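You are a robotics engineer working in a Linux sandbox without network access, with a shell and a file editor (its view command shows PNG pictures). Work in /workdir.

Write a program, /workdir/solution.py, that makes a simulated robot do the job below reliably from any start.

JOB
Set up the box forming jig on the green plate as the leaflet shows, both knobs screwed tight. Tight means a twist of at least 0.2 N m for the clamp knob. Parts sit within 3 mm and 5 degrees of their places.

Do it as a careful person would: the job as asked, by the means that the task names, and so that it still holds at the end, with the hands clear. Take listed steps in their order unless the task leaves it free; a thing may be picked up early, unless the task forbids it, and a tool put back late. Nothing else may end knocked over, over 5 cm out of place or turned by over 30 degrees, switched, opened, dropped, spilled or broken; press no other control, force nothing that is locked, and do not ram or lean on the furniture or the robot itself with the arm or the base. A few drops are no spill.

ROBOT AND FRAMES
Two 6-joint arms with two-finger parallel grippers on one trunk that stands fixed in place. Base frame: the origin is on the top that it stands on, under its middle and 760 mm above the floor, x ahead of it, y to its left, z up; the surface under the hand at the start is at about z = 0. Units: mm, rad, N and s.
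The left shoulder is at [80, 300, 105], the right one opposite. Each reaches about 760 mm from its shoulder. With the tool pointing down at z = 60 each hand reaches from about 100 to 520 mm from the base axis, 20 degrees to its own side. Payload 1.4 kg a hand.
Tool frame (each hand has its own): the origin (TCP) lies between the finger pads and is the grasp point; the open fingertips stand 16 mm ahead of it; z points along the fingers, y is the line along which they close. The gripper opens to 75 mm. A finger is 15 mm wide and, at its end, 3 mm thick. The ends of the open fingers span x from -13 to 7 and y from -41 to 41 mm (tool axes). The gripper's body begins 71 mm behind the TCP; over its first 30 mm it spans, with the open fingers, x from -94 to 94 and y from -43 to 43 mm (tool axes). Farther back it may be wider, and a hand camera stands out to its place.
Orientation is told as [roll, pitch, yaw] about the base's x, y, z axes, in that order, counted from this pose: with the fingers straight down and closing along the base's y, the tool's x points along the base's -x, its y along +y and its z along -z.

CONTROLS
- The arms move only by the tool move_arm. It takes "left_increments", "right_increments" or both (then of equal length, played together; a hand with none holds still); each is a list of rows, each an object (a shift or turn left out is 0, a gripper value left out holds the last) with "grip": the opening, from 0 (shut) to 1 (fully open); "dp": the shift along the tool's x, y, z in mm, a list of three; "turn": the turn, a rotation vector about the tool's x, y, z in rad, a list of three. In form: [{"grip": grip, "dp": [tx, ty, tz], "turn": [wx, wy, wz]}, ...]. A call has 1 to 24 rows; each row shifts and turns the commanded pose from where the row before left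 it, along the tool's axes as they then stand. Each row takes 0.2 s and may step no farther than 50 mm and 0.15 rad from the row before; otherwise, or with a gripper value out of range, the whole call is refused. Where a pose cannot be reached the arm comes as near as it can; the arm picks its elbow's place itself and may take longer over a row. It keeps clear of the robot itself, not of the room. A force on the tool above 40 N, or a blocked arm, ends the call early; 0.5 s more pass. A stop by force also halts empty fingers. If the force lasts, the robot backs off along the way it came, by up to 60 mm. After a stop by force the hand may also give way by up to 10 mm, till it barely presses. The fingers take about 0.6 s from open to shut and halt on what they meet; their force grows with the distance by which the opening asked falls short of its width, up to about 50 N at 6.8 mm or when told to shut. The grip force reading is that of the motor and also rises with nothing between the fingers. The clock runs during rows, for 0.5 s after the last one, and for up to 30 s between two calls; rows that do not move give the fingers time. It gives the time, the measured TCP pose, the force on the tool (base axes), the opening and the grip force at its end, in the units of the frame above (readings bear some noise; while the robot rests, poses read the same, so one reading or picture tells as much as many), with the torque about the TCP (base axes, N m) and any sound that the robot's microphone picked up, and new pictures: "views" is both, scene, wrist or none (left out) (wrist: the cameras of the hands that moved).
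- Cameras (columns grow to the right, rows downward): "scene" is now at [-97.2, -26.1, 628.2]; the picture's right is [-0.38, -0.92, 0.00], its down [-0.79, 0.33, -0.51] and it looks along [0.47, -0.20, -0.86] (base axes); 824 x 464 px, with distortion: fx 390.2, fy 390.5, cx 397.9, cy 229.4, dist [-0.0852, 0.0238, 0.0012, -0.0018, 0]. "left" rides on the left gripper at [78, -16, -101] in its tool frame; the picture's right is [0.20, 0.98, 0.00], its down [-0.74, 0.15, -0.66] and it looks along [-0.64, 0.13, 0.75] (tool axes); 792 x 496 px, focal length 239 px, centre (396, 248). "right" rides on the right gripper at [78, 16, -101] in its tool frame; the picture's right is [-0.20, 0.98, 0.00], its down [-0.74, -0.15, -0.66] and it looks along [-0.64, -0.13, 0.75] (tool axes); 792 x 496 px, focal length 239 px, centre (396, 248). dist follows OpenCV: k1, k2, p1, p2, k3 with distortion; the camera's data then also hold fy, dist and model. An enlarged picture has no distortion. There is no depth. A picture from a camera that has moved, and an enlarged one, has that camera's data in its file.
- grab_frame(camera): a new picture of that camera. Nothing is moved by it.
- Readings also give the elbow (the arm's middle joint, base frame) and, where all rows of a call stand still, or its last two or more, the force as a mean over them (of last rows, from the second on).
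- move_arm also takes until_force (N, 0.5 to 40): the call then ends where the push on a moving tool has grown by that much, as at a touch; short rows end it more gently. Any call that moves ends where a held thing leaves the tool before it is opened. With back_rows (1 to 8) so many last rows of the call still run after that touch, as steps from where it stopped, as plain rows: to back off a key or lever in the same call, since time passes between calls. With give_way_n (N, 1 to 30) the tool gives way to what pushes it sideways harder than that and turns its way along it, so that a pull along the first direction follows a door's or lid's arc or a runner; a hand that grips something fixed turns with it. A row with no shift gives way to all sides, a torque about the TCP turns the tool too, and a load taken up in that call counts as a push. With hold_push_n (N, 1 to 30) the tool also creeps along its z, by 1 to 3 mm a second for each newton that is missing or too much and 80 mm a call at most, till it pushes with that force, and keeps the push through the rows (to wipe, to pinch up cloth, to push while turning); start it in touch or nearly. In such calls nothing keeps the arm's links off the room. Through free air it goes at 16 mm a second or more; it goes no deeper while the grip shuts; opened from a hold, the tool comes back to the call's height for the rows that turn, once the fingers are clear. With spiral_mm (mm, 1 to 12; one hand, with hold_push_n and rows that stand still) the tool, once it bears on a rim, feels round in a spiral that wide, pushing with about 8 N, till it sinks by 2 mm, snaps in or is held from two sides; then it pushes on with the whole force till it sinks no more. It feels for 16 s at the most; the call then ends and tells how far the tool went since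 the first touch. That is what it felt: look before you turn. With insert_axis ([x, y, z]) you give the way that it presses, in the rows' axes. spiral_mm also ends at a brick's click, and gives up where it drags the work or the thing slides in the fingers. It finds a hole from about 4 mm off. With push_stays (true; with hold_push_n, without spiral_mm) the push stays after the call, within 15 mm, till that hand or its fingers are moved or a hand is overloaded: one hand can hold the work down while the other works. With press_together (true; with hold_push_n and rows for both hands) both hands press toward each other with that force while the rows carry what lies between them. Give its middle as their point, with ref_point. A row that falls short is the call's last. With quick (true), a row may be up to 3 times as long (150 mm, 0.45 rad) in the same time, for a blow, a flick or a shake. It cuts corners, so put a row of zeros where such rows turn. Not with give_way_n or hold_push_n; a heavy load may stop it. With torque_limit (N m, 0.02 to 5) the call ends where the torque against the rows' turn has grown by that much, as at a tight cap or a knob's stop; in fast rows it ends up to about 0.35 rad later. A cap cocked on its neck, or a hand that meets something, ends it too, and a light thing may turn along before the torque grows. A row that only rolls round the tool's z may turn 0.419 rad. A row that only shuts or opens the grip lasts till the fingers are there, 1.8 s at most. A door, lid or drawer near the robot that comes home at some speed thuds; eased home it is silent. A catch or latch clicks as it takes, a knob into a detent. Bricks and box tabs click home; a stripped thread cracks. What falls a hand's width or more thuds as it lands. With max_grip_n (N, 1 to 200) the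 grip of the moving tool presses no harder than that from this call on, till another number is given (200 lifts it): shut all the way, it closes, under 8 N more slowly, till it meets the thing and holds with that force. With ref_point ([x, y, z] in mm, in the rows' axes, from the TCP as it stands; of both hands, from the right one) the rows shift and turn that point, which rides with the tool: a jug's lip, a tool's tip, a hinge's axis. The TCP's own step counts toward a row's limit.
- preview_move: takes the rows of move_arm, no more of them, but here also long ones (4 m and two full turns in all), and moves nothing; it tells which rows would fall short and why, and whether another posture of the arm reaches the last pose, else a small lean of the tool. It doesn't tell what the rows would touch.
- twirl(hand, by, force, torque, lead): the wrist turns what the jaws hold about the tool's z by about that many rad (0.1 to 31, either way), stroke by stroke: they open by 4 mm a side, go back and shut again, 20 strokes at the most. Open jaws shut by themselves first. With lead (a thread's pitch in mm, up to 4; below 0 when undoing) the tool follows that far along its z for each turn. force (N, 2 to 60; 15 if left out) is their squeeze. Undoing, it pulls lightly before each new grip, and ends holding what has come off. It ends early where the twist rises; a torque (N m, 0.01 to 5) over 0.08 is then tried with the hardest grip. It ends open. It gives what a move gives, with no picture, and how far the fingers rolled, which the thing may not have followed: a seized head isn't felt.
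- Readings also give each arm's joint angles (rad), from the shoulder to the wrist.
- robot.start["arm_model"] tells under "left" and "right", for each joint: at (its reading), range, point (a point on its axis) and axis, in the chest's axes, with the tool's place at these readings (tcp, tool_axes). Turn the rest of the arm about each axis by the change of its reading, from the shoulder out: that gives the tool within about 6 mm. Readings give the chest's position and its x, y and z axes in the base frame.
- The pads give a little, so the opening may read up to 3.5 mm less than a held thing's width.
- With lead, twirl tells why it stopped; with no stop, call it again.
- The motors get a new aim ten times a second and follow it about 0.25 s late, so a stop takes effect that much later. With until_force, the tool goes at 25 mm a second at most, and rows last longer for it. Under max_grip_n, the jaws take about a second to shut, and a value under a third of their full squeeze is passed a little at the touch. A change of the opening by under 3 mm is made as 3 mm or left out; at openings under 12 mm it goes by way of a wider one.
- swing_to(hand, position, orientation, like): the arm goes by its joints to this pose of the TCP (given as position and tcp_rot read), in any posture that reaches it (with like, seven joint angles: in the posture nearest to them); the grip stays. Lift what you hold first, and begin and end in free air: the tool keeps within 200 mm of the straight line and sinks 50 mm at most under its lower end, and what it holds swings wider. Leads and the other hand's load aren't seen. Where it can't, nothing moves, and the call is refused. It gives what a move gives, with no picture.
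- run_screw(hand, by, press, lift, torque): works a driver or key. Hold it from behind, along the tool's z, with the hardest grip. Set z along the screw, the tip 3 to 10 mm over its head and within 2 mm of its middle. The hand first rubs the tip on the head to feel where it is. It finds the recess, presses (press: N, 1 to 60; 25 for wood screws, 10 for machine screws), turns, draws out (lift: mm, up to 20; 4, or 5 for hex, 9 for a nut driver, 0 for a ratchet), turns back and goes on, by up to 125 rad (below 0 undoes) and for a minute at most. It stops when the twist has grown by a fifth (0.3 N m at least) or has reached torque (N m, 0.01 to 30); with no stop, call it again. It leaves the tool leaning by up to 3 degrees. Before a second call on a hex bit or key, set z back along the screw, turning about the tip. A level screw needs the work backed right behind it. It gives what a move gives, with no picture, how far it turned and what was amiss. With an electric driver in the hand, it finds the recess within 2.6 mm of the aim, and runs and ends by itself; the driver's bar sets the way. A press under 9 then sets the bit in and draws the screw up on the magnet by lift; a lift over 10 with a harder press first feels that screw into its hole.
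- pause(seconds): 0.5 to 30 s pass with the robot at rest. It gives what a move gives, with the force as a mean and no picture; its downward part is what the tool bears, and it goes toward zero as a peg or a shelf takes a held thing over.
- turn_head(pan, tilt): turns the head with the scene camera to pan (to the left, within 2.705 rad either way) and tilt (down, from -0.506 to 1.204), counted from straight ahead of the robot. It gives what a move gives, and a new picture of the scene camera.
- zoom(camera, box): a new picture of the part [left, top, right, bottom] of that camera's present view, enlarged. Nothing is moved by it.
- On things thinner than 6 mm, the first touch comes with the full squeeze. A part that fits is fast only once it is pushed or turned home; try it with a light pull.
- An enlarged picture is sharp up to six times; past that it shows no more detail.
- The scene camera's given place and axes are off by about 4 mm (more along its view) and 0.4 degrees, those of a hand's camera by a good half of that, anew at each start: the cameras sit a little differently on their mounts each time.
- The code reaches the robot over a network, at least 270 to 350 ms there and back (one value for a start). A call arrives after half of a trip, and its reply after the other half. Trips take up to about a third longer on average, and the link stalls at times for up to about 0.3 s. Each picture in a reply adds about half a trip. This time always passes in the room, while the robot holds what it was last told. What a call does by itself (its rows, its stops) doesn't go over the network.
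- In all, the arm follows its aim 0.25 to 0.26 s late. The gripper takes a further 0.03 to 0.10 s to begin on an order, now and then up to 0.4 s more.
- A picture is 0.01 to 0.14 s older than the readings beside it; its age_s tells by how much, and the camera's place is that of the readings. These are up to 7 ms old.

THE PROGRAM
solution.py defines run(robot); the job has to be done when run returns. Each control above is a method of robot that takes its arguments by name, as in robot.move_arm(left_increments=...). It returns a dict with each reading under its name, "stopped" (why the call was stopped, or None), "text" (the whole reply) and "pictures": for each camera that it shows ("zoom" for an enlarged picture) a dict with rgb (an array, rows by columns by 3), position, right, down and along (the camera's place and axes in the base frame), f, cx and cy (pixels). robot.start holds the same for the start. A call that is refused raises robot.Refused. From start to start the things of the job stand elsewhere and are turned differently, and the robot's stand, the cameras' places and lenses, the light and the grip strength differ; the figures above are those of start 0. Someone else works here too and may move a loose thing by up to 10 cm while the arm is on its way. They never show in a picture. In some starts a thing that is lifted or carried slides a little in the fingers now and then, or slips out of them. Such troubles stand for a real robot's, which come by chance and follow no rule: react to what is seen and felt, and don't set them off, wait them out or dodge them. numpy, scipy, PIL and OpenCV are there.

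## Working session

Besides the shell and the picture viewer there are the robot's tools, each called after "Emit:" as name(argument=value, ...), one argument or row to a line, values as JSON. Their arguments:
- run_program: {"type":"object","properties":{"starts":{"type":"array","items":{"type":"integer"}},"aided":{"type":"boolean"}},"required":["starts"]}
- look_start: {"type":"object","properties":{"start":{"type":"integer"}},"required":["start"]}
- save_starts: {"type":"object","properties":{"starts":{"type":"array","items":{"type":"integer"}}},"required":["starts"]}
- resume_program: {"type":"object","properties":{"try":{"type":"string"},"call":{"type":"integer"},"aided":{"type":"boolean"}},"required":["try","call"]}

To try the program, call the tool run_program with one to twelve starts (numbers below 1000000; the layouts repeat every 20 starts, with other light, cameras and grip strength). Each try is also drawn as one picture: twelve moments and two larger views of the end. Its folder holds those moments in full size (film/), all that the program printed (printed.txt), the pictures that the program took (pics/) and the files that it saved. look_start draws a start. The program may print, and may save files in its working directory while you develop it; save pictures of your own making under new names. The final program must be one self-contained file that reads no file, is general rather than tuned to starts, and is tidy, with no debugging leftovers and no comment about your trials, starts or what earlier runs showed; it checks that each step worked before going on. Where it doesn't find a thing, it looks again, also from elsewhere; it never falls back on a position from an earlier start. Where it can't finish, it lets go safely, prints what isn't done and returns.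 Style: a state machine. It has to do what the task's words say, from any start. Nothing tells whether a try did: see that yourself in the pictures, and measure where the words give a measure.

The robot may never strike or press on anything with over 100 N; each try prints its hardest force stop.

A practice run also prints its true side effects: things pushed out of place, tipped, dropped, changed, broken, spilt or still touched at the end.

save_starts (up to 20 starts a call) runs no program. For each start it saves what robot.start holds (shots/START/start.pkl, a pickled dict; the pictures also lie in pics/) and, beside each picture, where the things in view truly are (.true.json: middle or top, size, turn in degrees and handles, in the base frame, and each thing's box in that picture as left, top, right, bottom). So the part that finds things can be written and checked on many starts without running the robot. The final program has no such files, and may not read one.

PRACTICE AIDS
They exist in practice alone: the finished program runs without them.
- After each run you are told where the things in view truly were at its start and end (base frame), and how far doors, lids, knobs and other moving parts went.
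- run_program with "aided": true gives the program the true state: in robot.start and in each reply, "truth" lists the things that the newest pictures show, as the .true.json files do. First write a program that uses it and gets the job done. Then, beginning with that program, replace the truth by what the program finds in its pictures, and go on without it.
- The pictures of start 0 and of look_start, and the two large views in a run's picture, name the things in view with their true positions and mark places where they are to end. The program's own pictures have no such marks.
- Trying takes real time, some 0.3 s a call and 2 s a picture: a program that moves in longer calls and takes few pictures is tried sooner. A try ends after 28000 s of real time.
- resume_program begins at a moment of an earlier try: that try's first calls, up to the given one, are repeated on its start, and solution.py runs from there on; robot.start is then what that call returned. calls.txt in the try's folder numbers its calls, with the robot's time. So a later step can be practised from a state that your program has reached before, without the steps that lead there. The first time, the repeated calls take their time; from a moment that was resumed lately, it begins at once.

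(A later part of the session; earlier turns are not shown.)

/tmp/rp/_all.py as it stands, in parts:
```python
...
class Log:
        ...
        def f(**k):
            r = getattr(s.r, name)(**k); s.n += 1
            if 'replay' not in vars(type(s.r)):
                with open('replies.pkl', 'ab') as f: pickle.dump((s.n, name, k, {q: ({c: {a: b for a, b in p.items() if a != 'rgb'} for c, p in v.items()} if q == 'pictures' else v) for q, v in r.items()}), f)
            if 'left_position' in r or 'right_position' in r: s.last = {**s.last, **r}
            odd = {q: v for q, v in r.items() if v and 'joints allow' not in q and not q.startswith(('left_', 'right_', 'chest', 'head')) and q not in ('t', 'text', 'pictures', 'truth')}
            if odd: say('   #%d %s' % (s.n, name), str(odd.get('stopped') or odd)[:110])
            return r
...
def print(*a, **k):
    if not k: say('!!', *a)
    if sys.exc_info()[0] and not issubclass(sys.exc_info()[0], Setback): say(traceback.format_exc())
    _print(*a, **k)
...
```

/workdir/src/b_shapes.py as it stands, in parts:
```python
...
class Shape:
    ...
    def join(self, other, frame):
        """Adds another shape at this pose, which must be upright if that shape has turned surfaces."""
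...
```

Emit:
run_program(
  starts=[140,143,148,152,155,157,158,150],
)

```text
start 140: the program ran to its end; ended at 959 s after 512 calls; force stops 0; side effects: none; picture: runs/027_start140/film.png
truly, at the start (base frame, mm): jig plate middle [242.0, -34.0, 19.0], turned 162.0 degrees; corner block middle [220.0, 221.0, 23.0], turned -90.0 degrees; corner block middle [220.0, 149.0, 23.0], turned -90.0 degrees; corner block middle [286.0, 221.0, 23.0], turned 0.0 degrees; corner block middle [286.0, 149.0, 23.0], turned -90.0 degrees; side fence middle [344.0, 185.0, 20.0], turned -90.0 degrees; side fence middle [397.0, 185.0, 20.0], turned -90.0 degrees; former block middle [379.0, -310.0, 34.0], turned 83.0 degrees; creasing stick middle [213.0, -347.0, 59.0], turned -90.0 degrees; clamp knob middle [213.0, -241.0, 19.0], turned -90.0 degrees; clamp knob middle [261.0, -307.0, 19.0], turned 19.0 degrees; front wall middle [392.0, 358.0, 20.0], turned to 13.0 degrees (shut 90.0, open 0.0); far front hook tab middle [405.0, 350.0, 12.0], turned to -0.0 degrees (shut 90.0, open 0.0); far front hook tab middle [476.0, 292.0, 26.0], turned to 20.0 degrees (shut 90.0, open 0.0); near lid corner tab middle [393.0, 349.0, 3.0], turned to 0.0 degrees (shut 90.0, open 0.0); near lid corner tab middle [384.0, 345.0, 2.0], turned to 0.0 degrees (shut 90.0, open 0.0)
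truly, at the end (base frame, mm): jig plate middle [241.0, -34.0, 19.0], turned 162.0 degrees; corner block middle [340.0, -11.0, 23.0], turned -18.0 degrees; corner block middle [308.0, -110.0, 23.0], turned -108.0 degrees; corner block middle [175.0, 42.0, 23.0], turned 72.0 degrees; corner block middle [143.0, -56.0, 23.0], turned 161.0 degrees; side fence middle [264.0, 33.0, 20.0], turned -19.0 degrees; side fence middle [220.0, -102.0, 20.0], turned -18.0 degrees; former block middle [241.0, -33.0, 33.0], turned -18.0 degrees; creasing stick middle [125.0, 5.0, 59.0], turned 38.0 degrees; clamp knob middle [219.0, -101.0, 42.0], turned -40.0 degrees; clamp knob middle [264.0, 34.0, 42.0], turned 90.0 degrees; yellow t-shirt middle [78.0, 694.0, 32.0], its own corners (two of the hem, then the upper outer ends) [[-1.0, 689.0, 1.0], [71.0, 699.0, 1.0], [127.0, 596.0, 1.0], [23.0, 771.0, 1.0]], the middle of its top edge [161.0, 672.0, 5.0], 20% lying open; far lid corner tab middle [251.0, 525.0, 1.0], turned to 0.0 degrees (shut 90.0, open 0.0); far lid corner tab middle [269.0, 531.0, 4.0], turned to 0.0 degrees (shut 90.0, open 0.0); far lid corner tab middle [280.0, 541.0, 5.0], turned to 0.0 degrees (shut 90.0, open 0.0); near front hook tab middle [266.0, 516.0, 13.0], turned to -0.0 degrees (shut 90.0, open 0.0)
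truly, parts that move: front wall turns from 90 (shut) to 0 (open) degrees: 13 at the start, 13 to 13 on the way, 13 at the end; far front hook tab turns from 90 (shut) to 0 (open) degrees: -0 at the start, -0 to -0 on the way, -0 at the end; far front hook tab turns from 90 (shut) to 0 (open) degrees: 20 at the start, 20 to 20 on the way, 20 at the end; near lid corner tab turns from 90 (shut) to 0 (open) degrees: 0 at the start, 0 to 0 on the way, 0 at the end; near lid corner tab turns from 90 (shut) to 0 (open) degrees: 0 at the start, 0 to 0 on the way, 0 at the end; far lid side flap turns from 90 (shut) to 0 (open) degrees: 88.7 at the start, -0 to 88.7 on the way, 88.7 at the end; near lid side flap turns from 90 (shut) to 0 (open) degrees: 88.7 at the start, 88.7 to 88.7 on the way, 88.7 at the end; far lid corner tab turns from 90 (shut) to 0 (open) degrees: 0 at the start, 0 to 0 on the way, 0 at the end
Setback in state aim: the knob does not lie in the hand as it should
The jig is set up.

start 143: the program ran to its end; ended at 969 s after 508 calls; force stops 0; side effects: none; picture: runs/027_start143/film.png
truly, at the start (base frame, mm): jig plate middle [261.0, -58.0, 19.0], turned -176.0 degrees; corner block middle [201.0, 228.0, 23.0], turned -88.0 degrees; corner block middle [189.0, 151.0, 23.0], turned 126.0 degrees; corner block middle [286.0, 221.0, 23.0], turned 0.0 degrees; corner block middle [286.0, 149.0, 23.0], turned -90.0 degrees; side fence middle [344.0, 185.0, 20.0], turned -90.0 degrees; side fence middle [397.0, 185.0, 20.0], turned -90.0 degrees; former block middle [333.0, -353.0, 34.0], turned -79.0 degrees; creasing stick middle [212.0, -350.0, 59.0], turned -87.0 degrees; clamp knob middle [236.0, -229.0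, 19.0], turned -143.0 degrees; clamp knob middle [384.0, -225.0, 19.0], turned -163.0 degrees; front wall middle [392.0, 358.0, 20.0], turned to 13.0 degrees (shut 90.0, open 0.0); far front hook tab middle [405.0, 350.0, 12.0], turned to -0.0 degrees (shut 90.0, open 0.0); far front hook tab middle [476.0, 292.0, 26.0], turned to 20.0 degrees (shut 90.0, open 0.0); near lid corner tab middle [393.0, 349.0, 3.0], turned to 0.0 degrees (shut 90.0, open 0.0); near lid corner tab middle [384.0, 345.0, 2.0], turned to 0.0 degrees (shut 90.0, open 0.0)
truly, at the end (base frame, mm): jig plate middle [261.0, -58.0, 19.0], turned -176.0 degrees; corner block middle [344.0, 0.0, 23.0], turned 4.0 degrees; corner block middle [351.0, -104.0, 23.0], turned -86.0 degrees; corner block middle [171.0, -12.0, 23.0], turned 94.0 degrees; corner block middle [177.0, -115.0, 23.0], turned -176.0 degrees; side fence middle [256.0, 12.0, 20.0], turned -176.0 degrees; side fence middle [266.0, -129.0, 20.0], turned 4.0 degrees; former block middle [261.0, -57.0, 33.0], turned 4.0 degrees; creasing stick middle [139.0, -66.0, 59.0], turned -23.0 degrees; clamp knob middle [256.0, 13.0, 42.0], turned -81.0 degrees; clamp knob middle [266.0, -129.0, 42.0], turned 110.0 degrees; far lid corner tab middle [251.0, 525.0, 1.0], turned to 0.0 degrees (shut 90.0, open 0.0); far lid corner tab middle [269.0, 531.0, 4.0], turned to 0.0 degrees (shut 90.0, open 0.0); far lid corner tab middle [280.0, 541.0, 5.0], turned to 0.0 degrees (shut 90.0, open 0.0); near front hook tab middle [266.0, 516.0, 13.0], turned to -0.0 degrees (shut 90.0, open 0.0); far lid corner tab middle [256.0, 509.0, 2.0], turned to -0.0 degrees (shut 90.0, open 0.0)
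truly, parts that move: front wall turns from 90 (shut) to 0 (open) degrees: 13 at the start, 13 to 13 on the way, 13 at the end; far front hook tab turns from 90 (shut) to 0 (open) degrees: -0 at the start, -0 to -0 on the way, -0 at the end; far front hook tab turns from 90 (shut) to 0 (open) degrees: 20 at the start, 20 to 20 on the way, 20 at the end; near lid corner tab turns from 90 (shut) to 0 (open) degrees: 0 at the start, 0 to 0 on the way, 0 at the end; near lid corner tab turns from 90 (shut) to 0 (open) degrees: 0 at the start, 0 to 0 on the way, 0 at the end; far lid side flap turns from 90 (shut) to 0 (open) degrees: 88.7 at the start, 0 to 88.7 on the way, 88.7 at the end; near lid side flap turns from 90 (shut) to 0 (open) degrees: 88.7 at the start, 88.7 to 88.7 on the way, 88.7 at the end; far lid corner tab turns from 90 (shut) to 0 (open) degrees: 0 at the start, 0 to 0 on the way, 0 at the end
The jig is set up.

start 148: the program ran to its end; ended at 870 s after 469 calls; force stops 0; side effects: none; picture: runs/027_start148/film.png
truly, at the start (base frame, mm): jig plate middle [290.0, -205.0, 19.0], turned -90.0 degrees; corner block middle [182.0, 74.0, 21.0], turned -100.0 degrees; corner block middle [220.0, -1.0, 23.0], turned -90.0 degrees; corner block middle [286.0, 71.0, 23.0], turned 0.0 degrees; corner block middle [286.0, -1.0, 23.0], turned -90.0 degrees; side fence middle [344.0, 35.0, 20.0], turned -90.0 degrees; side fence middle [397.0, 35.0, 20.0], turned -90.0 degrees; former block middle [396.0, -452.0, 33.0], turned -147.0 degrees; creasing stick middle [213.0, -497.0, 59.0], turned -90.0 degrees; clamp knob middle [213.0, -391.0, 19.0], turned -90.0 degrees; clamp knob middle [213.0, -443.0, 19.0],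 turned -90.0 degrees; near end wall middle [358.0, 338.0, 29.0], turned to 32.0 degrees (shut 90.0, open 0.0); box blank middle [427.0, 319.0, 15.0], turned -134.0 degrees; box blank middle [394.0, 332.0, 14.0], turned -140.0 degrees; front wall middle [372.0, 262.0, 14.0], turned to -0.0 degrees (shut 90.0, open 0.0); box blank middle [442.0, 268.0, 16.0], turned -130.0 degrees
truly, at the end (base frame, mm): jig plate middle [290.0, -205.0, 19.0], turned -90.0 degrees; corner block middle [237.0, -118.0, 23.0], turned 90.0 degrees; corner block middle [343.0, -292.0, 23.0], turned -90.0 degrees; corner block middle [238.0, -293.0, 23.0], turned -180.0 degrees; corner block middle [341.0, -117.0, 23.0], turned 0.0 degrees; side fence middle [361.0, -205.0, 20.0], turned -90.0 degrees; side fence middle [219.0, -204.0, 20.0], turned -90.0 degrees; former block middle [290.0, -205.0, 33.0], turned 90.0 degrees; creasing stick middle [291.0, -328.0, 59.0], turned -52.0 degrees; clamp knob middle [219.0, -205.0, 42.0], turned -8.0 degrees; clamp knob middle [361.0, -205.0, 42.0], turned -34.0 degrees; yellow t-shirt middle [78.0, 544.0, 32.0], its own corners (two of the hem, then the upper outer ends) [[-1.0, 539.0, 1.0], [71.0, 549.0, 1.0], [127.0, 446.0, 1.0], [23.0, 621.0, 1.0]], the middle of its top edge [161.0, 522.0, 5.0], 20% lying open; mobile phone middle [361.0, -578.0, 5.0], turned -93.0 degrees; jig former board middle [310.0, -445.0, 14.0], turned -90.0 degrees; near end wall middle [321.0, 419.0, 14.0], turned to -0.0 degrees (shut 90.0, open 0.0); far lid corner tab middle [280.0, 391.0, 5.0], turned to 0.0 degrees (shut 90.0, open 0.0)
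truly, parts that move: near end wall turns from 90 (shut) to 0 (open) degrees: 32 at the start, -0 to 32 on the way, -0 at the end; front wall turns from 90 (shut) to 0 (open) degrees: -0 at the start, -0 to 13 on the way, 13 at the end; far lid corner tab turns from 90 (shut) to 0 (open) degrees: 0 at the start, 0 to 0 on the way, 0 at the end; far front hook tab turns from 90 (shut) to 0 (open) degrees: 20 at the start, 20 to 20 on the way, 20 at the end; near lid corner tab turns from 90 (shut) to 0 (open) degrees: 0 at the start, 0 to 0 on the way, 0 at the end; near lid corner tab turns from 90 (shut) to 0 (open) degrees: 0 at the start, 0 to 0 on the way, 0 at the end; near lid corner tab turns from 90 (shut) to 0 (open) degrees: 0 at the start, 0 to 0 on the way, 0 at the end; far back hook tab turns from 90 (shut) to 0 (open) degrees: 0 at the start, 0 to 0 on the way, 0 at the end
The jig is set up.

start 152: the program ran to its end; ended at 942 s after 527 calls; force stops 0; side effects: none; picture: runs/027_start152/film.png
truly, at the start (base frame, mm): jig plate middle [290.0, -155.0, 19.0], turned -90.0 degrees; corner block middle [220.0, 121.0, 23.0], turned -90.0 degrees; corner block middle [220.0, 49.0, 23.0], turned -90.0 degrees; corner block middle [286.0, 121.0, 23.0], turned 0.0 degrees; corner block middle [286.0, 49.0, 23.0], turned -90.0 degrees; side fence middle [344.0, 85.0, 20.0], turned -90.0 degrees; side fence middle [397.0, 85.0, 20.0], turned -90.0 degrees; former block middle [397.0, -461.0, 34.0], turned 149.0 degrees; creasing stick middle [213.0, -447.0, 59.0], turned -90.0 degrees; clamp knob middle [213.0, -341.0, 19.0], turned -90.0 degrees; front wall middle [392.0, 258.0, 20.0], turned to 13.0 degrees (shut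 90.0, open 0.0); front wall middle [372.0, 312.0, 14.0], turned to -0.0 degrees (shut 90.0, open 0.0); box blank middle [442.0, 318.0, 16.0], turned -130.0 degrees; far front hook tab middle [405.0, 250.0, 12.0], turned to -0.0 degrees (shut 90.0, open 0.0); near lid corner tab middle [387.0, 260.0, 4.0], turned to 0.0 degrees (shut 90.0, open 0.0); near lid corner tab middle [393.0, 249.0, 3.0], turned to 0.0 degrees (shut 90.0, open 0.0)
truly, at the end (base frame, mm): jig plate middle [290.0, -155.0, 19.0], turned -90.0 degrees; corner block middle [343.0, -68.0, 23.0], turned 0.0 degrees; corner block middle [343.0, -241.0, 23.0], turned -90.0 degrees; corner block middle [239.0, -68.0, 23.0], turned 90.0 degrees; corner block middle [238.0, -241.0, 23.0], turned -180.0 degrees; side fence middle [219.0, -156.0, 20.0], turned -90.0 degrees; side fence middle [362.0, -155.0, 20.0], turned -90.0 degrees; former block middle [290.0, -155.0, 33.0], turned -90.0 degrees; creasing stick middle [291.0, -278.0, 59.0], turned -120.0 degrees; clamp knob middle [219.0, -155.0, 42.0], turned -140.0 degrees; clamp knob middle [361.0, -155.0, 42.0], turned -68.0 degrees; yellow t-shirt middle [78.0, 594.0, 32.0], its own corners (two of the hem, then the upper outer ends) [[-1.0, 589.0, 1.0], [71.0, 599.0, 1.0], [127.0, 496.0, 1.0], [23.0, 671.0, 1.0]], the middle of its top edge [161.0, 572.0, 5.0], 20% lying open; far lid corner tab middle [251.0, 425.0, 1.0], turned to 0.0 degrees (shut 90.0, open 0.0); far lid corner tab middle [280.0, 441.0, 5.0], turned to 0.0 degrees (shut 90.0, open 0.0); far lid corner tab middle [269.0, 431.0, 4.0], turned to 0.0 degrees (shut 90.0, open 0.0); near end wall middle [321.0, 469.0, 14.0], turned to -0.0 degrees (shut 90.0, open 0.0)
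truly, parts that move: front wall turns from 90 (shut) to 0 (open) degrees: 13 at the start, 13 to 13 on the way, 13 at the end; front wall turns from 90 (shut) to 0 (open) degrees: -0 at the start, -0 to -0 on the way, -0 at the end; far front hook tab turns from 90 (shut) to 0 (open) degrees: -0 at the start, -0 to 20 on the way, 20 at the end; near lid corner tab turns from 90 (shut) to 0 (open) degrees: 0 at the start, 0 to 0 on the way, 0 at the end; near lid corner tab turns from 90 (shut) to 0 (open) degrees: 0 at the start, 0 to 0 on the way, 0 at the end; near lid side flap turns from 90 (shut) to 0 (open) degrees: 88.7 at the start, 22 to 88.7 on the way, 88.7 at the end; far lid side flap turns from 90 (shut) to 0 (open) degrees: 88.7 at the start, 88.7 to 88.7 on the way, 88.7 at the end; far lid corner tab turns from 90 (shut) to 0 (open) degrees: 0 at the start, 0 to 0 on the way, 0 at the end
The jig is set up.

start 155: the program ran to its end; ended at 1082 s after 562 calls; force stops 0; side effects: none; picture: runs/027_start155/film.png
truly, at the start (base frame, mm): jig plate middle [290.0, -155.0, 19.0], turned -90.0 degrees; corner block middle [202.0, 129.0, 23.0], turned 38.0 degrees; corner block middle [220.0, 49.0, 23.0], turned -90.0 degrees; corner block middle [280.0, 107.0, 23.0], turned -6.0 degrees; corner block middle [286.0, 49.0, 23.0], turned -90.0 degrees; side fence middle [344.0, 85.0, 20.0], turned -90.0 degrees; side fence middle [397.0, 85.0, 20.0], turned -90.0 degrees; former block middle [306.0, -396.0, 33.0], turned -91.0 degrees; creasing stick middle [213.0, -447.0, 59.0], turned -90.0 degrees; front wall middle [392.0, 258.0, 20.0], turned to 13.0 degrees (shut 90.0, open 0.0); front wall middle [372.0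, 312.0, 14.0], turned to -0.0 degrees (shut 90.0, open 0.0); box blank middle [442.0, 318.0, 16.0], turned -130.0 degrees; near lid corner tab middle [393.0, 249.0, 3.0], turned to 0.0 degrees (shut 90.0, open 0.0); near front hook tab middle [314.0, 328.0, 30.0], turned to 36.0 degrees (shut 90.0, open 0.0); near lid corner tab middle [384.0, 245.0, 2.0], turned to 0.0 degrees (shut 90.0, open 0.0); front wall middle [333.0, 331.0, 12.0], turned to -0.1 degrees (shut 90.0, open 0.0)
truly, at the end (base frame, mm): jig plate middle [290.0, -155.0, 19.0], turned -90.0 degrees; corner block middle [342.0, -68.0, 23.0], turned 0.0 degrees; corner block middle [342.0, -242.0, 23.0], turned -90.0 degrees; corner block middle [239.0, -67.0, 23.0], turned 90.0 degrees; corner block middle [239.0, -242.0, 23.0], turned 180.0 degrees; side fence middle [219.0, -154.0, 20.0], turned -90.0 degrees; side fence middle [361.0, -154.0, 20.0], turned -89.0 degrees; former block middle [290.0, -154.0, 33.0], turned -90.0 degrees; creasing stick middle [290.0, -278.0, 59.0], turned -51.0 degrees; clamp knob middle [361.0, -155.0, 42.0], turned 155.0 degrees; clamp knob middle [219.0, -155.0, 42.0], turned -54.0 degrees; yellow t-shirt middle [78.0, 594.0, 32.0], its own corners (two of the hem, then the upper outer ends) [[-1.0, 589.0, 1.0], [71.0, 599.0, 1.0], [127.0, 496.0, 1.0], [23.0, 671.0, 1.0]], the middle of its top edge [161.0, 572.0, 5.0], 20% lying open; far lid corner tab middle [251.0, 425.0, 1.0], turned to 0.0 degrees (shut 90.0, open 0.0); far lid corner tab middle [280.0, 441.0, 5.0], turned to 0.0 degrees (shut 90.0, open 0.0); far lid corner tab middle [269.0, 431.0, 4.0], turned to 0.0 degrees (shut 90.0, open 0.0); near end wall middle [321.0, 469.0, 14.0], turned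 to -0.0 degrees (shut 90.0, open 0.0)
truly, parts that move: front wall turns from 90 (shut) to 0 (open) degrees: 13 at the start, 13 to 13 on the way, 13 at the end; front wall turns from 90 (shut) to 0 (open) degrees: -0 at the start, -0 to -0 on the way, -0 at the end; near lid corner tab turns from 90 (shut) to 0 (open) degrees: 0 at the start, 0 to 0 on the way, 0 at the end; near front hook tab turns from 90 (shut) to 0 (open) degrees: 36 at the start, -0 to 36 on the way, 36 at the end; near lid corner tab turns from 90 (shut) to 0 (open) degrees: 0 at the start, 0 to 0 on the way, 0 at the end; front wall turns from 90 (shut) to 0 (open) degrees: -0.1 at the start, -0.1 to -0.1 on the way, -0.1 at the end; near lid side flap turns from 90 (shut) to 0 (open) degrees: 88.7 at the start, 88.7 to 88.7 on the way, 88.7 at the end; box lid turns from 0 (shut) to 150 (open) degrees: 2.5 at the start, 2.5 to 2.5 on the way, 2.5 at the end
Setback in state approach: the knob cannot be gripped
The jig is set up.

start 157: the program ran to its end; ended at 1119 s after 602 calls; force stops 0; side effects: none; picture: runs/027_start157/film.png
truly, at the start (base frame, mm): jig plate middle [290.0, -55.0, 19.0], turned -90.0 degrees; corner block middle [220.0, 221.0, 23.0], turned -90.0 degrees; corner block middle [220.0, 149.0, 23.0], turned -90.0 degrees; corner block middle [286.0, 221.0, 23.0], turned 0.0 degrees; corner block middle [286.0, 149.0, 23.0], turned -90.0 degrees; side fence middle [344.0, 185.0, 20.0], turned -90.0 degrees; side fence middle [397.0, 185.0, 20.0], turned -90.0 degrees; former block middle [362.0, -338.0, 34.0], turned 108.0 degrees; creasing stick middle [213.0, -347.0, 59.0], turned -90.0 degrees; clamp knob middle [177.0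, -228.0, 14.0], turned 87.0 degrees; clamp knob middle [253.0, -311.0, 19.0], turned 94.0 degrees; front wall middle [392.0, 358.0, 20.0], turned to 13.0 degrees (shut 90.0, open 0.0); far front hook tab middle [405.0, 350.0, 12.0], turned to -0.0 degrees (shut 90.0, open 0.0); far front hook tab middle [476.0, 292.0, 26.0], turned to 20.0 degrees (shut 90.0, open 0.0); near lid corner tab middle [393.0, 349.0, 3.0], turned to 0.0 degrees (shut 90.0, open 0.0); near lid corner tab middle [384.0, 345.0, 2.0], turned to 0.0 degrees (shut 90.0, open 0.0)
truly, at the end (base frame, mm): jig plate middle [290.0, -55.0, 19.0], turned -90.0 degrees; corner block middle [341.0, 32.0, 23.0], turned 0.0 degrees; corner block middle [237.0, -142.0, 23.0], turned -179.0 degrees; corner block middle [238.0, 32.0, 23.0], turned 90.0 degrees; corner block middle [342.0, -142.0, 23.0], turned -90.0 degrees; side fence middle [219.0, -56.0, 20.0], turned -90.0 degrees; side fence middle [361.0, -56.0, 20.0], turned -90.0 degrees; former block middle [289.0, -54.0, 33.0], turned -90.0 degrees; creasing stick middle [291.0, -178.0, 59.0], turned -81.0 degrees; clamp knob middle [361.0, -55.0, 43.0], turned 119.0 degrees; clamp knob middle [219.0, -55.0, 42.0], turned 124.0 degrees; yellow t-shirt middle [78.0, 694.0, 32.0], its own corners (two of the hem, then the upper outer ends) [[-1.0, 689.0, 1.0], [71.0, 699.0, 1.0], [127.0, 596.0, 1.0], [23.0, 771.0, 1.0]], the middle of its top edge [161.0, 672.0, 5.0], 20% lying open; far lid corner tab middle [251.0, 525.0, 1.0], turned to 0.0 degrees (shut 90.0, open 0.0); far lid corner tab middle [269.0, 531.0, 4.0], turned to 0.0 degrees (shut 90.0, open 0.0); near front hook tab middle [266.0, 516.0, 13.0], turned to -0.0 degrees (shut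 90.0, open 0.0); far lid corner tab middle [280.0, 541.0, 5.0], turned to 0.0 degrees (shut 90.0, open 0.0)
truly, parts that move: front wall turns from 90 (shut) to 0 (open) degrees: 13 at the start, 13 to 13 on the way, 13 at the end; far front hook tab turns from 90 (shut) to 0 (open) degrees: -0 at the start, -0 to -0 on the way, -0 at the end; far front hook tab turns from 90 (shut) to 0 (open) degrees: 20 at the start, 20 to 20 on the way, 20 at the end; near lid corner tab turns from 90 (shut) to 0 (open) degrees: 0 at the start, 0 to 0 on the way, 0 at the end; near lid corner tab turns from 90 (shut) to 0 (open) degrees: 0 at the start, 0 to 0 on the way, 0 at the end; far lid side flap turns from 90 (shut) to 0 (open) degrees: 88.7 at the start, -0 to 88.7 on the way, -0 at the end; near lid side flap turns from 90 (shut) to 0 (open) degrees: 88.7 at the start, 88.7 to 88.7 on the way, 88.7 at the end; far lid corner tab turns from 90 (shut) to 0 (open) degrees: 0 at the start, 0 to 0 on the way, 0 at the end
Setback in state grip: the way is out of reach
The jig is set up.

start 158: the program ran to its end; ended at 1135 s after 549 calls; force stops 0; side effects: none; picture: runs/027_start158/film.png
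truly, at the start (base frame, mm): jig plate middle [290.0, -155.0, 19.0], turned -90.0 degrees; corner block middle [192.0, 137.0, 23.0], turned 24.0 degrees; corner block middle [197.0, 33.0, 23.0], turned 51.0 degrees; corner block middle [277.0, 151.0, 23.0], turned 117.0 degrees; corner block middle [286.0, 49.0, 23.0], turned -90.0 degrees; side fence middle [344.0, 85.0, 20.0], turned -90.0 degrees; side fence middle [397.0, 85.0, 20.0], turned -90.0 degrees; former block middle [413.0, -448.0, 34.0], turned -28.0 degrees; creasing stick middle [213.0, -447.0, 59.0], turned -90.0 degrees; clamp knob middle [213.0, -341.0, 19.0], turned -90.0 degrees; front wall middle [392.0, 258.0, 20.0], turned to 13.0 degrees (shut 90.0, open 0.0); front wall middle [372.0, 312.0, 14.0], turned to -0.0 degrees (shut 90.0, open 0.0); box blank middle [442.0, 318.0, 16.0], turned -130.0 degrees; far front hook tab middle [405.0, 250.0, 12.0], turned to -0.0 degrees (shut 90.0, open 0.0); near lid corner tab middle [393.0, 249.0, 3.0], turned to 0.0 degrees (shut 90.0, open 0.0); near front hook tab middle [314.0, 328.0, 30.0], turned to 36.0 degrees (shut 90.0, open 0.0)
truly, at the end (base frame, mm): jig plate middle [290.0, -155.0, 19.0], turned -90.0 degrees; corner block middle [238.0, -68.0, 23.0], turned 90.0 degrees; corner block middle [342.0, -242.0, 23.0], turned -89.0 degrees; corner block middle [342.0, -68.0, 23.0], turned 0.0 degrees; corner block middle [238.0, -242.0, 23.0], turned -180.0 degrees; side fence middle [220.0, -154.0, 20.0], turned -90.0 degrees; side fence middle [361.0, -155.0, 20.0], turned -90.0 degrees; former block middle [290.0, -157.0, 33.0], turned 90.0 degrees; creasing stick middle [290.0, -277.0, 59.0], turned -61.0 degrees; clamp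 knob middle [219.0, -155.0, 42.0], turned -40.0 degrees; clamp knob middle [361.0, -155.0, 42.0], turned 65.0 degrees; yellow t-shirt middle [78.0, 594.0, 32.0], its own corners (two of the hem, then the upper outer ends) [[-1.0, 589.0, 1.0], [71.0, 599.0, 1.0], [127.0, 496.0, 1.0], [23.0, 671.0, 1.0]], the middle of its top edge [161.0, 572.0, 5.0], 20% lying open; far lid corner tab middle [251.0, 425.0, 1.0], turned to 0.0 degrees (shut 90.0, open 0.0); far lid corner tab middle [280.0, 441.0, 5.0], turned to 0.0 degrees (shut 90.0, open 0.0); far lid corner tab middle [269.0, 431.0, 4.0], turned to 0.0 degrees (shut 90.0, open 0.0); near end wall middle [321.0, 469.0, 14.0], turned to -0.0 degrees (shut 90.0, open 0.0)
truly, parts that move: front wall turns from 90 (shut) to 0 (open) degrees: 13 at the start, 13 to 13 on the way, 13 at the end; front wall turns from 90 (shut) to 0 (open) degrees: -0 at the start, -0 to -0 on the way, -0 at the end; far front hook tab turns from 90 (shut) to 0 (open) degrees: -0 at the start, -0 to 20 on the way, 20 at the end; near lid corner tab turns from 90 (shut) to 0 (open) degrees: 0 at the start, 0 to 89.2 on the way, 89.2 at the end; near front hook tab turns from 90 (shut) to 0 (open) degrees: 36 at the start, -0 to 36 on the way, -0 at the end; near lid side flap turns from 90 (shut) to 0 (open) degrees: 88.7 at the start, 88.7 to 88.7 on the way, 88.7 at the end; far lid side flap turns from 90 (shut) to 0 (open) degrees: 88.7 at the start, -0 to 88.7 on the way, 88.7 at the end; far lid corner tab turns from 90 (shut) to 0 (open) degrees: 0 at the start, 0 to 0 on the way, 0 at the end
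Setback in state approach: the knob is not where it was
The jig is set up.

start 150: the program ran to its end; ended at 953 s after 521 calls; force stops 0; side effects: none; picture: runs/027_start150/film.png
truly, at the start (base frame, mm): jig plate middle [245.0, -131.0, 19.0], turned 12.0 degrees; corner block middle [223.0, 105.0, 23.0], turned -4.0 degrees; corner block middle [187.0, 28.0, 22.0], turned 90.0 degrees; corner block middle [286.0, 121.0, 23.0], turned 0.0 degrees; corner block middle [286.0, 49.0, 23.0], turned -90.0 degrees; side fence middle [344.0, 85.0, 20.0], turned -90.0 degrees; side fence middle [397.0, 85.0, 20.0], turned -90.0 degrees; former block middle [422.0, -379.0, 33.0], turned -8.0 degrees; creasing stick middle [213.0, -447.0, 59.0], turned -90.0 degrees; clamp knob middle [213.0, -341.0, 19.0], turned -90.0 degrees; front wall middle [392.0, 258.0, 20.0], turned to 13.0 degrees (shut 90.0, open 0.0); front wall middle [372.0, 312.0, 14.0], turned to -0.0 degrees (shut 90.0, open 0.0); box blank middle [442.0, 318.0, 16.0], turned -130.0 degrees; far front hook tab middle [405.0, 250.0, 12.0], turned to -0.0 degrees (shut 90.0, open 0.0); near lid corner tab middle [387.0, 260.0, 4.0], turned to 0.0 degrees (shut 90.0, open 0.0); near front hook tab middle [314.0, 328.0, 30.0], turned to 36.0 degrees (shut 90.0, open 0.0)
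truly, at the end (base frame, mm): jig plate middle [245.0, -131.0, 19.0], turned 12.0 degrees; corner block middle [150.0, -97.0, 23.0], turned 102.0 degrees; corner block middle [171.0, -199.0, 23.0], turned -169.0 degrees; corner block middle [319.0, -62.0, 23.0], turned 11.0 degrees; corner block middle [341.0, -164.0, 23.0], turned -79.0 degrees; side fence middle [231.0, -62.0, 20.0], turned -168.0 degrees; side fence middle [260.0, -200.0, 20.0], turned -168.0 degrees; former block middle [245.0, -130.0, 33.0], turned 12.0 degrees; creasing stick middle [366.0, -106.0, 59.0], turned -60.0 degrees; clamp knob middle [259.0, -200.0, 42.0], turned -155.0 degrees; clamp knob middle [231.0, -61.0, 42.0], turned -162.0 degrees; yellow t-shirt middle [78.0, 594.0, 32.0], its own corners (two of the hem, then the upper outer ends) [[-1.0, 589.0, 1.0], [71.0, 599.0, 1.0], [127.0, 496.0, 1.0], [23.0, 671.0, 1.0]], the middle of its top edge [161.0, 572.0, 5.0], 20% lying open; charging plug middle [158.0, -537.0, 4.0], turned -154.0 degrees; far lid corner tab middle [251.0, 425.0, 1.0], turned to 0.0 degrees (shut 90.0, open 0.0); far lid corner tab middle [280.0, 441.0, 5.0], turned to 0.0 degrees (shut 90.0, open 0.0); far lid corner tab middle [269.0, 431.0, 4.0], turned to 0.0 degrees (shut 90.0, open 0.0)
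truly, parts that move: front wall turns from 90 (shut) to 0 (open) degrees: 13 at the start, 13 to 13 on the way, 13 at the end; front wall turns from 90 (shut) to 0 (open) degrees: -0 at the start, -0 to -0 on the way, -0 at the end; far front hook tab turns from 90 (shut) to 0 (open) degrees: -0 at the start, -0 to 20 on the way, 20 at the end; near lid corner tab turns from 90 (shut) to 0 (open) degrees: 0 at the start, 0 to 0 on the way, 0 at the end; near front hook tab turns from 90 (shut) to 0 (open) degrees: 36 at the start, -0 to 36 on the way, 36 at the end; far lid side flap turns from 90 (shut) to 0 (open) degrees: 88.7 at the start, 88.7 to 88.7 on the way, 88.7 at the end; near end wall turns from 90 (shut) to 0 (open) degrees: -0 at the start, -0 to -0 on the way, -0 at the end; far lid corner tab turns from 90 (shut) to 0 (open) degrees: -0 at the start, -0 to -0 on the way, 0 at the end
The jig is set up.
```

```bash
cd /workdir; cat src/[a-z]_*.py | cmp - solution.py && echo "solution.py is the plain build"; ls runs/027_start157; cat runs/027_start157/printed.txt; grep -n '0.06' runs/027_start157/calls.txt | cut -c1-220 | head -30
```

```text
solution.py is the plain build
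calls.txt
film
film.png
pics
printed.txt
solution.py
Setback in state grip: the way is out of reach
The jig is set up.
```

View /workdir/runs/027_start157/film.png

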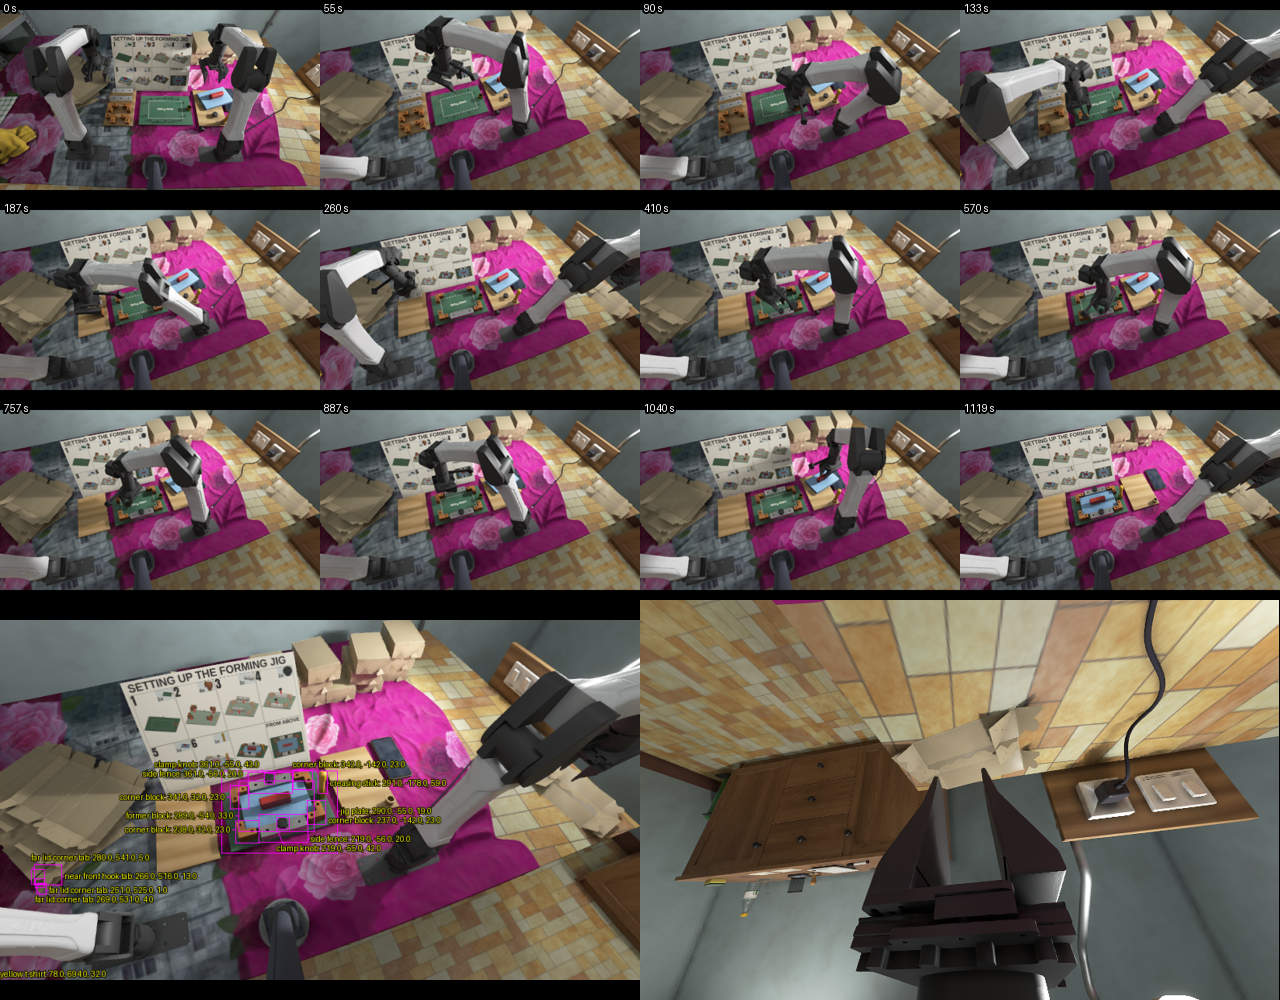

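```bash
cd /workdir; ls runs/027_start157/film | head -40; sed -n '1,3p' runs/027_start157/calls.txt; wc -l runs/027_start157/calls.txt; sed -n '385,560p' runs/027_start157/calls.txt | awk '{printf "%s:%s:%s ", $1,$2,substr($4,1,4)} END{print ""}' | fold -w 220; grep -h 'twists' runs/02[3-6]_*/log.txt | tail -40
```

```text
00_0s.png
01_55s.png
02_90s.png
03_133s.png
04_187s.png
05_260s.png
06_410s.png
07_570s.png
08_757s.png
09_887s.png
10_1040s.png
11_1119s.png
1 4.8 s move_arm
2 9.8 s move_arm
3 11.3 s turn_head
602 runs/027_start157/calls.txt
385:739.7:move 386:741.2:move 387:742.6:move 388:743.8:move 389:745.4:move 390:745.7:grab 391:746.2:zoom 392:748.0:move 393:750.3:move 394:750.6:grab 395:751.1:zoom 396:753.1:move 397:753.4:grab 398:753.9:zoom 399:755.5:
move 400:756.9:move 401:758.1:move 402:759.7:move 403:765.2:move 404:765.5:grab 405:766.0:zoom 406:769.0:move 407:770.0:move 408:770.3:grab 409:770.8:zoom 410:772.4:move 411:773.4:move 412:773.7:grab 413:774.2:zoom 414:7
75.7:move 415:776.8:move 416:777.8:move 417:778.1:grab 418:778.5:zoom 419:781.5:move 420:782.5:move 421:783.5:move 422:784.5:move 423:785.5:move 424:785.9:grab 425:786.3:zoom 426:789.3:move 427:790.4:move 428:791.4:move 
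429:792.5:move 430:793.5:move 431:794.5:move 432:796.3:move 433:798.8:move 434:800.6:move 435:802.0:move 436:803.2:move 437:804.7:move 438:805.0:grab 439:805.5:zoom 440:807.2:move 441:809.7:move 442:810.0:grab 443:810.5:
zoom 444:812.4:move 445:813.4:move 446:815.2:move 447:820.6:move 448:821.9:move 449:827.3:move 450:828.3:move 451:829.5:move 452:835.0:move 453:836.2:move 454:841.6:move 455:842.6:move 456:843.8:move 457:849.2:move 458:8
50.4:move 459:856.0:move 460:857.0:move 461:858.0:move 462:859.8:move 463:865.2:move 464:866.4:move 465:871.8:move 466:872.1:grab 467:872.6:zoom 468:874.1:move 469:875.3:move 470:880.7:move 471:881.9:move 472:887.5:move 
473:888.5:move 474:889.7:move 475:895.2:move 476:896.4:move 477:901.9:move 478:902.9:move 479:904.1:move 480:909.5:move 481:910.7:move 482:916.3:move 483:917.5:move 484:922.9:move 485:924.2:move 486:929.6:move 487:929.9:
grab 488:930.3:zoom 489:932.1:move 490:937.5:move 491:938.8:move 492:944.2:move 493:945.4:move 494:950.9:move 495:952.1:move 496:957.5:move 497:958.5:move 498:959.5:move 499:960.5:move 500:961.7:move 501:967.1:move 502:9
68.4:move 503:973.8:move 504:974.8:move 505:976.1:move 506:981.5:move 507:982.8:move 508:988.2:move 509:988.5:grab 510:989.1:zoom 511:990.8:move 512:996.3:move 513:997.5:move 514:1002.9:move 515:1003.9:move 516:1004.9:mo
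ve 517:1005.9:move 518:1007.2:move 519:1009.5:move 520:1010.6:move 521:1012.5:move 522:1012.8:grab 523:1013.3:zoom 524:1015.1:move 525:1016.5:move 526:1017.9:move 527:1019.3:move 528:1020.7:move 529:1022.1:move 530:1023.
5:move 531:1024.7:move 532:1025.9:move 533:1027.5:move 534:1028.9:move 535:1034.3:move 536:1034.5:grab 537:1036.3:move 538:1037.3:move 539:1037.6:grab 540:1039.1:move 541:1040.5:move 542:1041.5:move 543:1042.7:move 544:1
044.3:move 545:1050.0:move 546:1051.7:move 547:1052.0:grab 548:1053.6:move 549:1054.6:move 550:1054.9:grab 551:1057.1:move 552:1058.8:move 553:1060.2:move 554:1061.2:move 555:1062.3:move 556:1063.3:move 557:1063.6:grab 5
58:1065.3:move 559:1066.9:move 560:1067.2:grab 
  twists [12. 17. 25. 28. 26. 32. 36. 42. 48.] friction 0.07
  twists [16. 22. 30. 26. 35. 38. 51.] friction 0.05
  twists [19. 21. 26. 30. 31. 28. 31. 40. 42.] friction 0.05
  twists [11. 19. 24. 24. 35. 34. 30. 23. 33. 47. 47.] friction 0.06
  twists [15. 28. 24. 29. 32. 34. 41. 47.] friction 0.05
  twists [16. 22. 18. 20. 26. 32. 36. 38. 46.] friction 0.07
  twists [17. 17. 22. 29. 32. 36. 41.] friction 0.04
  twists [23. 26. 30. 34. 40. 42.] friction 0.04
  twists [16. 19. 22. 25. 34. 36. 38. 32. 35. 22. 18. 30. 41. 42.] friction 0.06
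  twists [16. 23. 20. 28. 34. 36. 36. 46.] friction 0.04
  twists [24. 23. 29. 32. 38. 42.] friction 0.04
  twists [18. 28. 23. 36. 40.] friction 0.06
  twists [15. 24. 25. 33. 38. 38.] friction 0.04
  twists [18. 24. 26. 29. 34. 38. 46.] friction 0.06
  twists [18. 24. 30. 40. 30. 50. 50.] friction 0.06
  twists [18. 24. 40. 42.] friction 0.04
  twists [24. 29. 25. 23. 43. 35. 44. 37.] friction 0.06
  twists [13. 26. 35. 28. 26. 34. 33. 35. 48. 56.] friction 0.05
  twists [10. 21. 22. 22. 24. 33. 39. 40.] friction 0.07
  twists [26. 32. 34. 29. 41. 42.] friction 0.05
  twists [20. 24. 26. 34. 42. 42.] friction 0.04
  twists [22. 23. 30. 28. 35. 41. 42.] friction 0.06
  twists [15. 26. 24. 29. 33. 43. 44.] friction 0.07
  twists [22. 20. 26. 28. 34. 38. 42.] friction 0.07
  twists [20. 22. 24. 32. 38. 42.] friction 0.04
  twists [20. 20. 24. 32. 34. 38. 46.] friction 0.06
  twists [16. 22. 30. 39. 36. 38. 45.] friction 0.05
  twists [12. 15. 29. 29. 32. 40. 36.] friction 0.06
  twists [28. 30. 36. 30. 34. 46. 46.] friction 0.07
  twists [18. 22. 28. 29. 37. 39.] friction 0.07
  twists [12. 22. 30. 30. 32. 40. 46.] friction 0.06
  twists [20. 26. 27. 31. 40. 41.] friction 0.05
  twists [18. 20. 28. 26. 28. 40. 40.] friction 0.07
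  twists [24. 28. 26. 28. 36. 49. 48.] friction 0.08
  twists [13. 22. 18. 33. 32. 31. 40. 43.] friction 0.07
  twists [19. 24. 29. 27. 27. 32. 37. 43.] friction 0.05
  twists [11. 17. 23. 22. 24. 34. 32. 38. 36. 42. 44.] friction 0.07
  twists [21. 26. 20. 20. 27. 31. 33. 39. 53.] friction 0.06
  twists [ 9. 18. 22. 30. 25. 30. 38. 45.] friction 0.07
  twists [24. 23. 24. 26. 39. 43.] friction 0.05
```

```bash
cd /workdir; cat > dev/check.py <<'E'
import numpy as np, glob, sys, re
# start: plate(x,y,yaw); blocks; fences; former; stick; knobs   (true end places as reported)
exec(open('/workdir/dev/ends.py').read())
def R(a): a=np.radians(a); return np.array([[np.cos(a),-np.sin(a)],[np.sin(a),np.cos(a)]])
w=lambda a,p:abs((a+p/2)%p-p/2)
for st,(P,B,F,M,S,K) in E.items():
    loc=lambda p:R(-P[2])@(np.array(p[:2])-P[:2]); out=[]
    slots=[((87,52),0),((-87,52),90),((-87,-52),180),((87,-52),270)]
    idx=[min(range(4),key=lambda i:np.linalg.norm(loc(b)-slots[i][0])) for b in B]; assert sorted(idx)==[0,1,2,3]
    out.append('blocks %.1f mm %.0f deg'%(max(np.linalg.norm(loc(b)-slots[i][0]) for b,i in zip(B,idx)),max(w(b[2]-P[2]-slots[i][1],360) for b,i in zip(B,idx))))
    d=lambda T:max(np.linalg.norm(abs(loc(t))-[0,71]) for t in T)
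    assert loc(F[0])[1]*loc(F[1])[1]<0 and loc(K[0])[1]*loc(K[1])[1]<0
    out.append('fences %.1f mm %.0f deg'%(d(F),max(w(f[2]-P[2],180) for f in F)))
    out.append('former %.1f mm %.0f deg'%(np.linalg.norm(loc(M)),w(M[2]-P[2],180)))
    out.append('stick %.1f mm'%np.linalg.norm(loc(S)-[123.6,0])); out.append('knobs %.1f mm'%d(K))
    L=[l.split() for l in open(glob.glob('/workdir/runs/0*_start%d/calls.txt'%st)[-1])]
    s=''.join('t' if b[3]=='move_arm' and 1.3<float(b[1])-float(a[1])<1.65 else 'z' if b[3]=='zoom' else '.' for a,b in zip(L,L[1:]))
    print(st,*out,'twist steps',[len(m) for m in re.findall(r't{4,}',s)],sep=' | ')
E
cat > dev/ends.py <<'E'
E={
140:((241,-34,162),[(340,-11,-18),(308,-110,-108),(175,42,72),(143,-56,161)],[(264,33,-19),(220,-102,-18)],(241,-33,-18),(125,5),[(219,-101),(264,34)]),
143:((261,-58,-176),[(344,0,4),(351,-104,-86),(171,-12,94),(177,-115,-176)],[(256,12,-176),(266,-129,4)],(261,-57,4),(139,-66),[(256,13),(266,-129)]),
148:((290,-205,-90),[(237,-118,90),(343,-292,-90),(238,-293,-180),(341,-117,0)],[(361,-205,-90),(219,-204,-90)],(290,-205,90),(291,-328),[(219,-205),(361,-205)]),
152:((290,-155,-90),[(343,-68,0),(343,-241,-90),(239,-68,90),(238,-241,-180)],[(219,-156,-90),(362,-155,-90)],(290,-155,-90),(291,-278),[(219,-155),(361,-155)]),
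155:((290,-155,-90),[(342,-68,0),(342,-242,-90),(239,-67,90),(239,-242,180)],[(219,-154,-90),(361,-154,-89)],(290,-154,-90),(290,-278),[(361,-155),(219,-155)]),
157:((290,-55,-90),[(341,32,0),(237,-142,-179),(238,32,90),(342,-142,-90)],[(219,-56,-90),(361,-56,-90)],(289,-54,-90),(291,-178),[(361,-55),(219,-55)]),
158:((290,-155,-90),[(238,-68,90),(342,-242,-89),(342,-68,0),(238,-242,-180)],[(220,-154,-90),(361,-155,-90)],(290,-157,90),(290,-277),[(219,-155),(361,-155)]),
150:((245,-131,12),[(150,-97,102),(171,-199,-169),(319,-62,11),(341,-164,-79)],[(231,-62,-168),(260,-200,-168)],(245,-130,12),(366,-106),[(259,-200),(231,-61)]),
}
E
python3 dev/check.py; python3 - <<'E'
import cv2,glob,numpy as np
ims=[]
for d in sorted(glob.glob('/workdir/runs/027_*')):
    fs=sorted([f for f in glob.glob(d+'/pics/*zoom*.png')],key=lambda f:int(f.split('/')[-1].split('_')[0]))
    im=cv2.resize(cv2.imread(fs[-2]),(480,270),interpolation=cv2.INTER_AREA); cv2.putText(im,d[-3:],(5,20),0,.7,(0,255,255),2); ims.append(im)
cv2.imwrite('/tmp/m.png',np.vstack([np.hstack(ims[:4]),np.hstack(ims[4:])]))
E
```

```text
140 | blocks 1.0 mm 1 deg | fences 1.2 mm 1 deg | former 1.0 mm 0 deg | stick 1.7 mm | knobs 1.2 mm | twist steps | [4, 7, 9]
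143 | blocks 1.3 mm 0 deg | fences 0.8 mm 0 deg | former 1.0 mm 0 deg | stick 1.4 mm | knobs 0.2 mm | twist steps | [4, 4, 8, 7]
148 | blocks 1.4 mm 0 deg | fences 1.0 mm 0 deg | former 0.0 mm 0 deg | stick 1.2 mm | knobs 0.0 mm | twist steps | [4, 6, 6]
152 | blocks 1.4 mm 0 deg | fences 1.0 mm 0 deg | former 0.0 mm 0 deg | stick 1.2 mm | knobs 0.0 mm | twist steps | [11, 7]
155 | blocks 1.4 mm 0 deg | fences 1.0 mm 1 deg | former 1.0 mm 0 deg | stick 0.6 mm | knobs 0.0 mm | twist steps | [8, 7]
157 | blocks 1.0 mm 1 deg | fences 1.0 mm 0 deg | former 1.4 mm 0 deg | stick 1.2 mm | knobs 0.0 mm | twist steps | [8, 6, 4]
158 | blocks 0.0 mm 1 deg | fences 1.4 mm 0 deg | former 2.0 mm 0 deg | stick 1.6 mm | knobs 0.0 mm | twist steps | [8, 7]
150 | blocks 1.5 mm 1 deg | fences 0.9 mm 0 deg | former 1.0 mm 0 deg | stick 0.7 mm | knobs 0.9 mm | twist steps | [9, 11]
```

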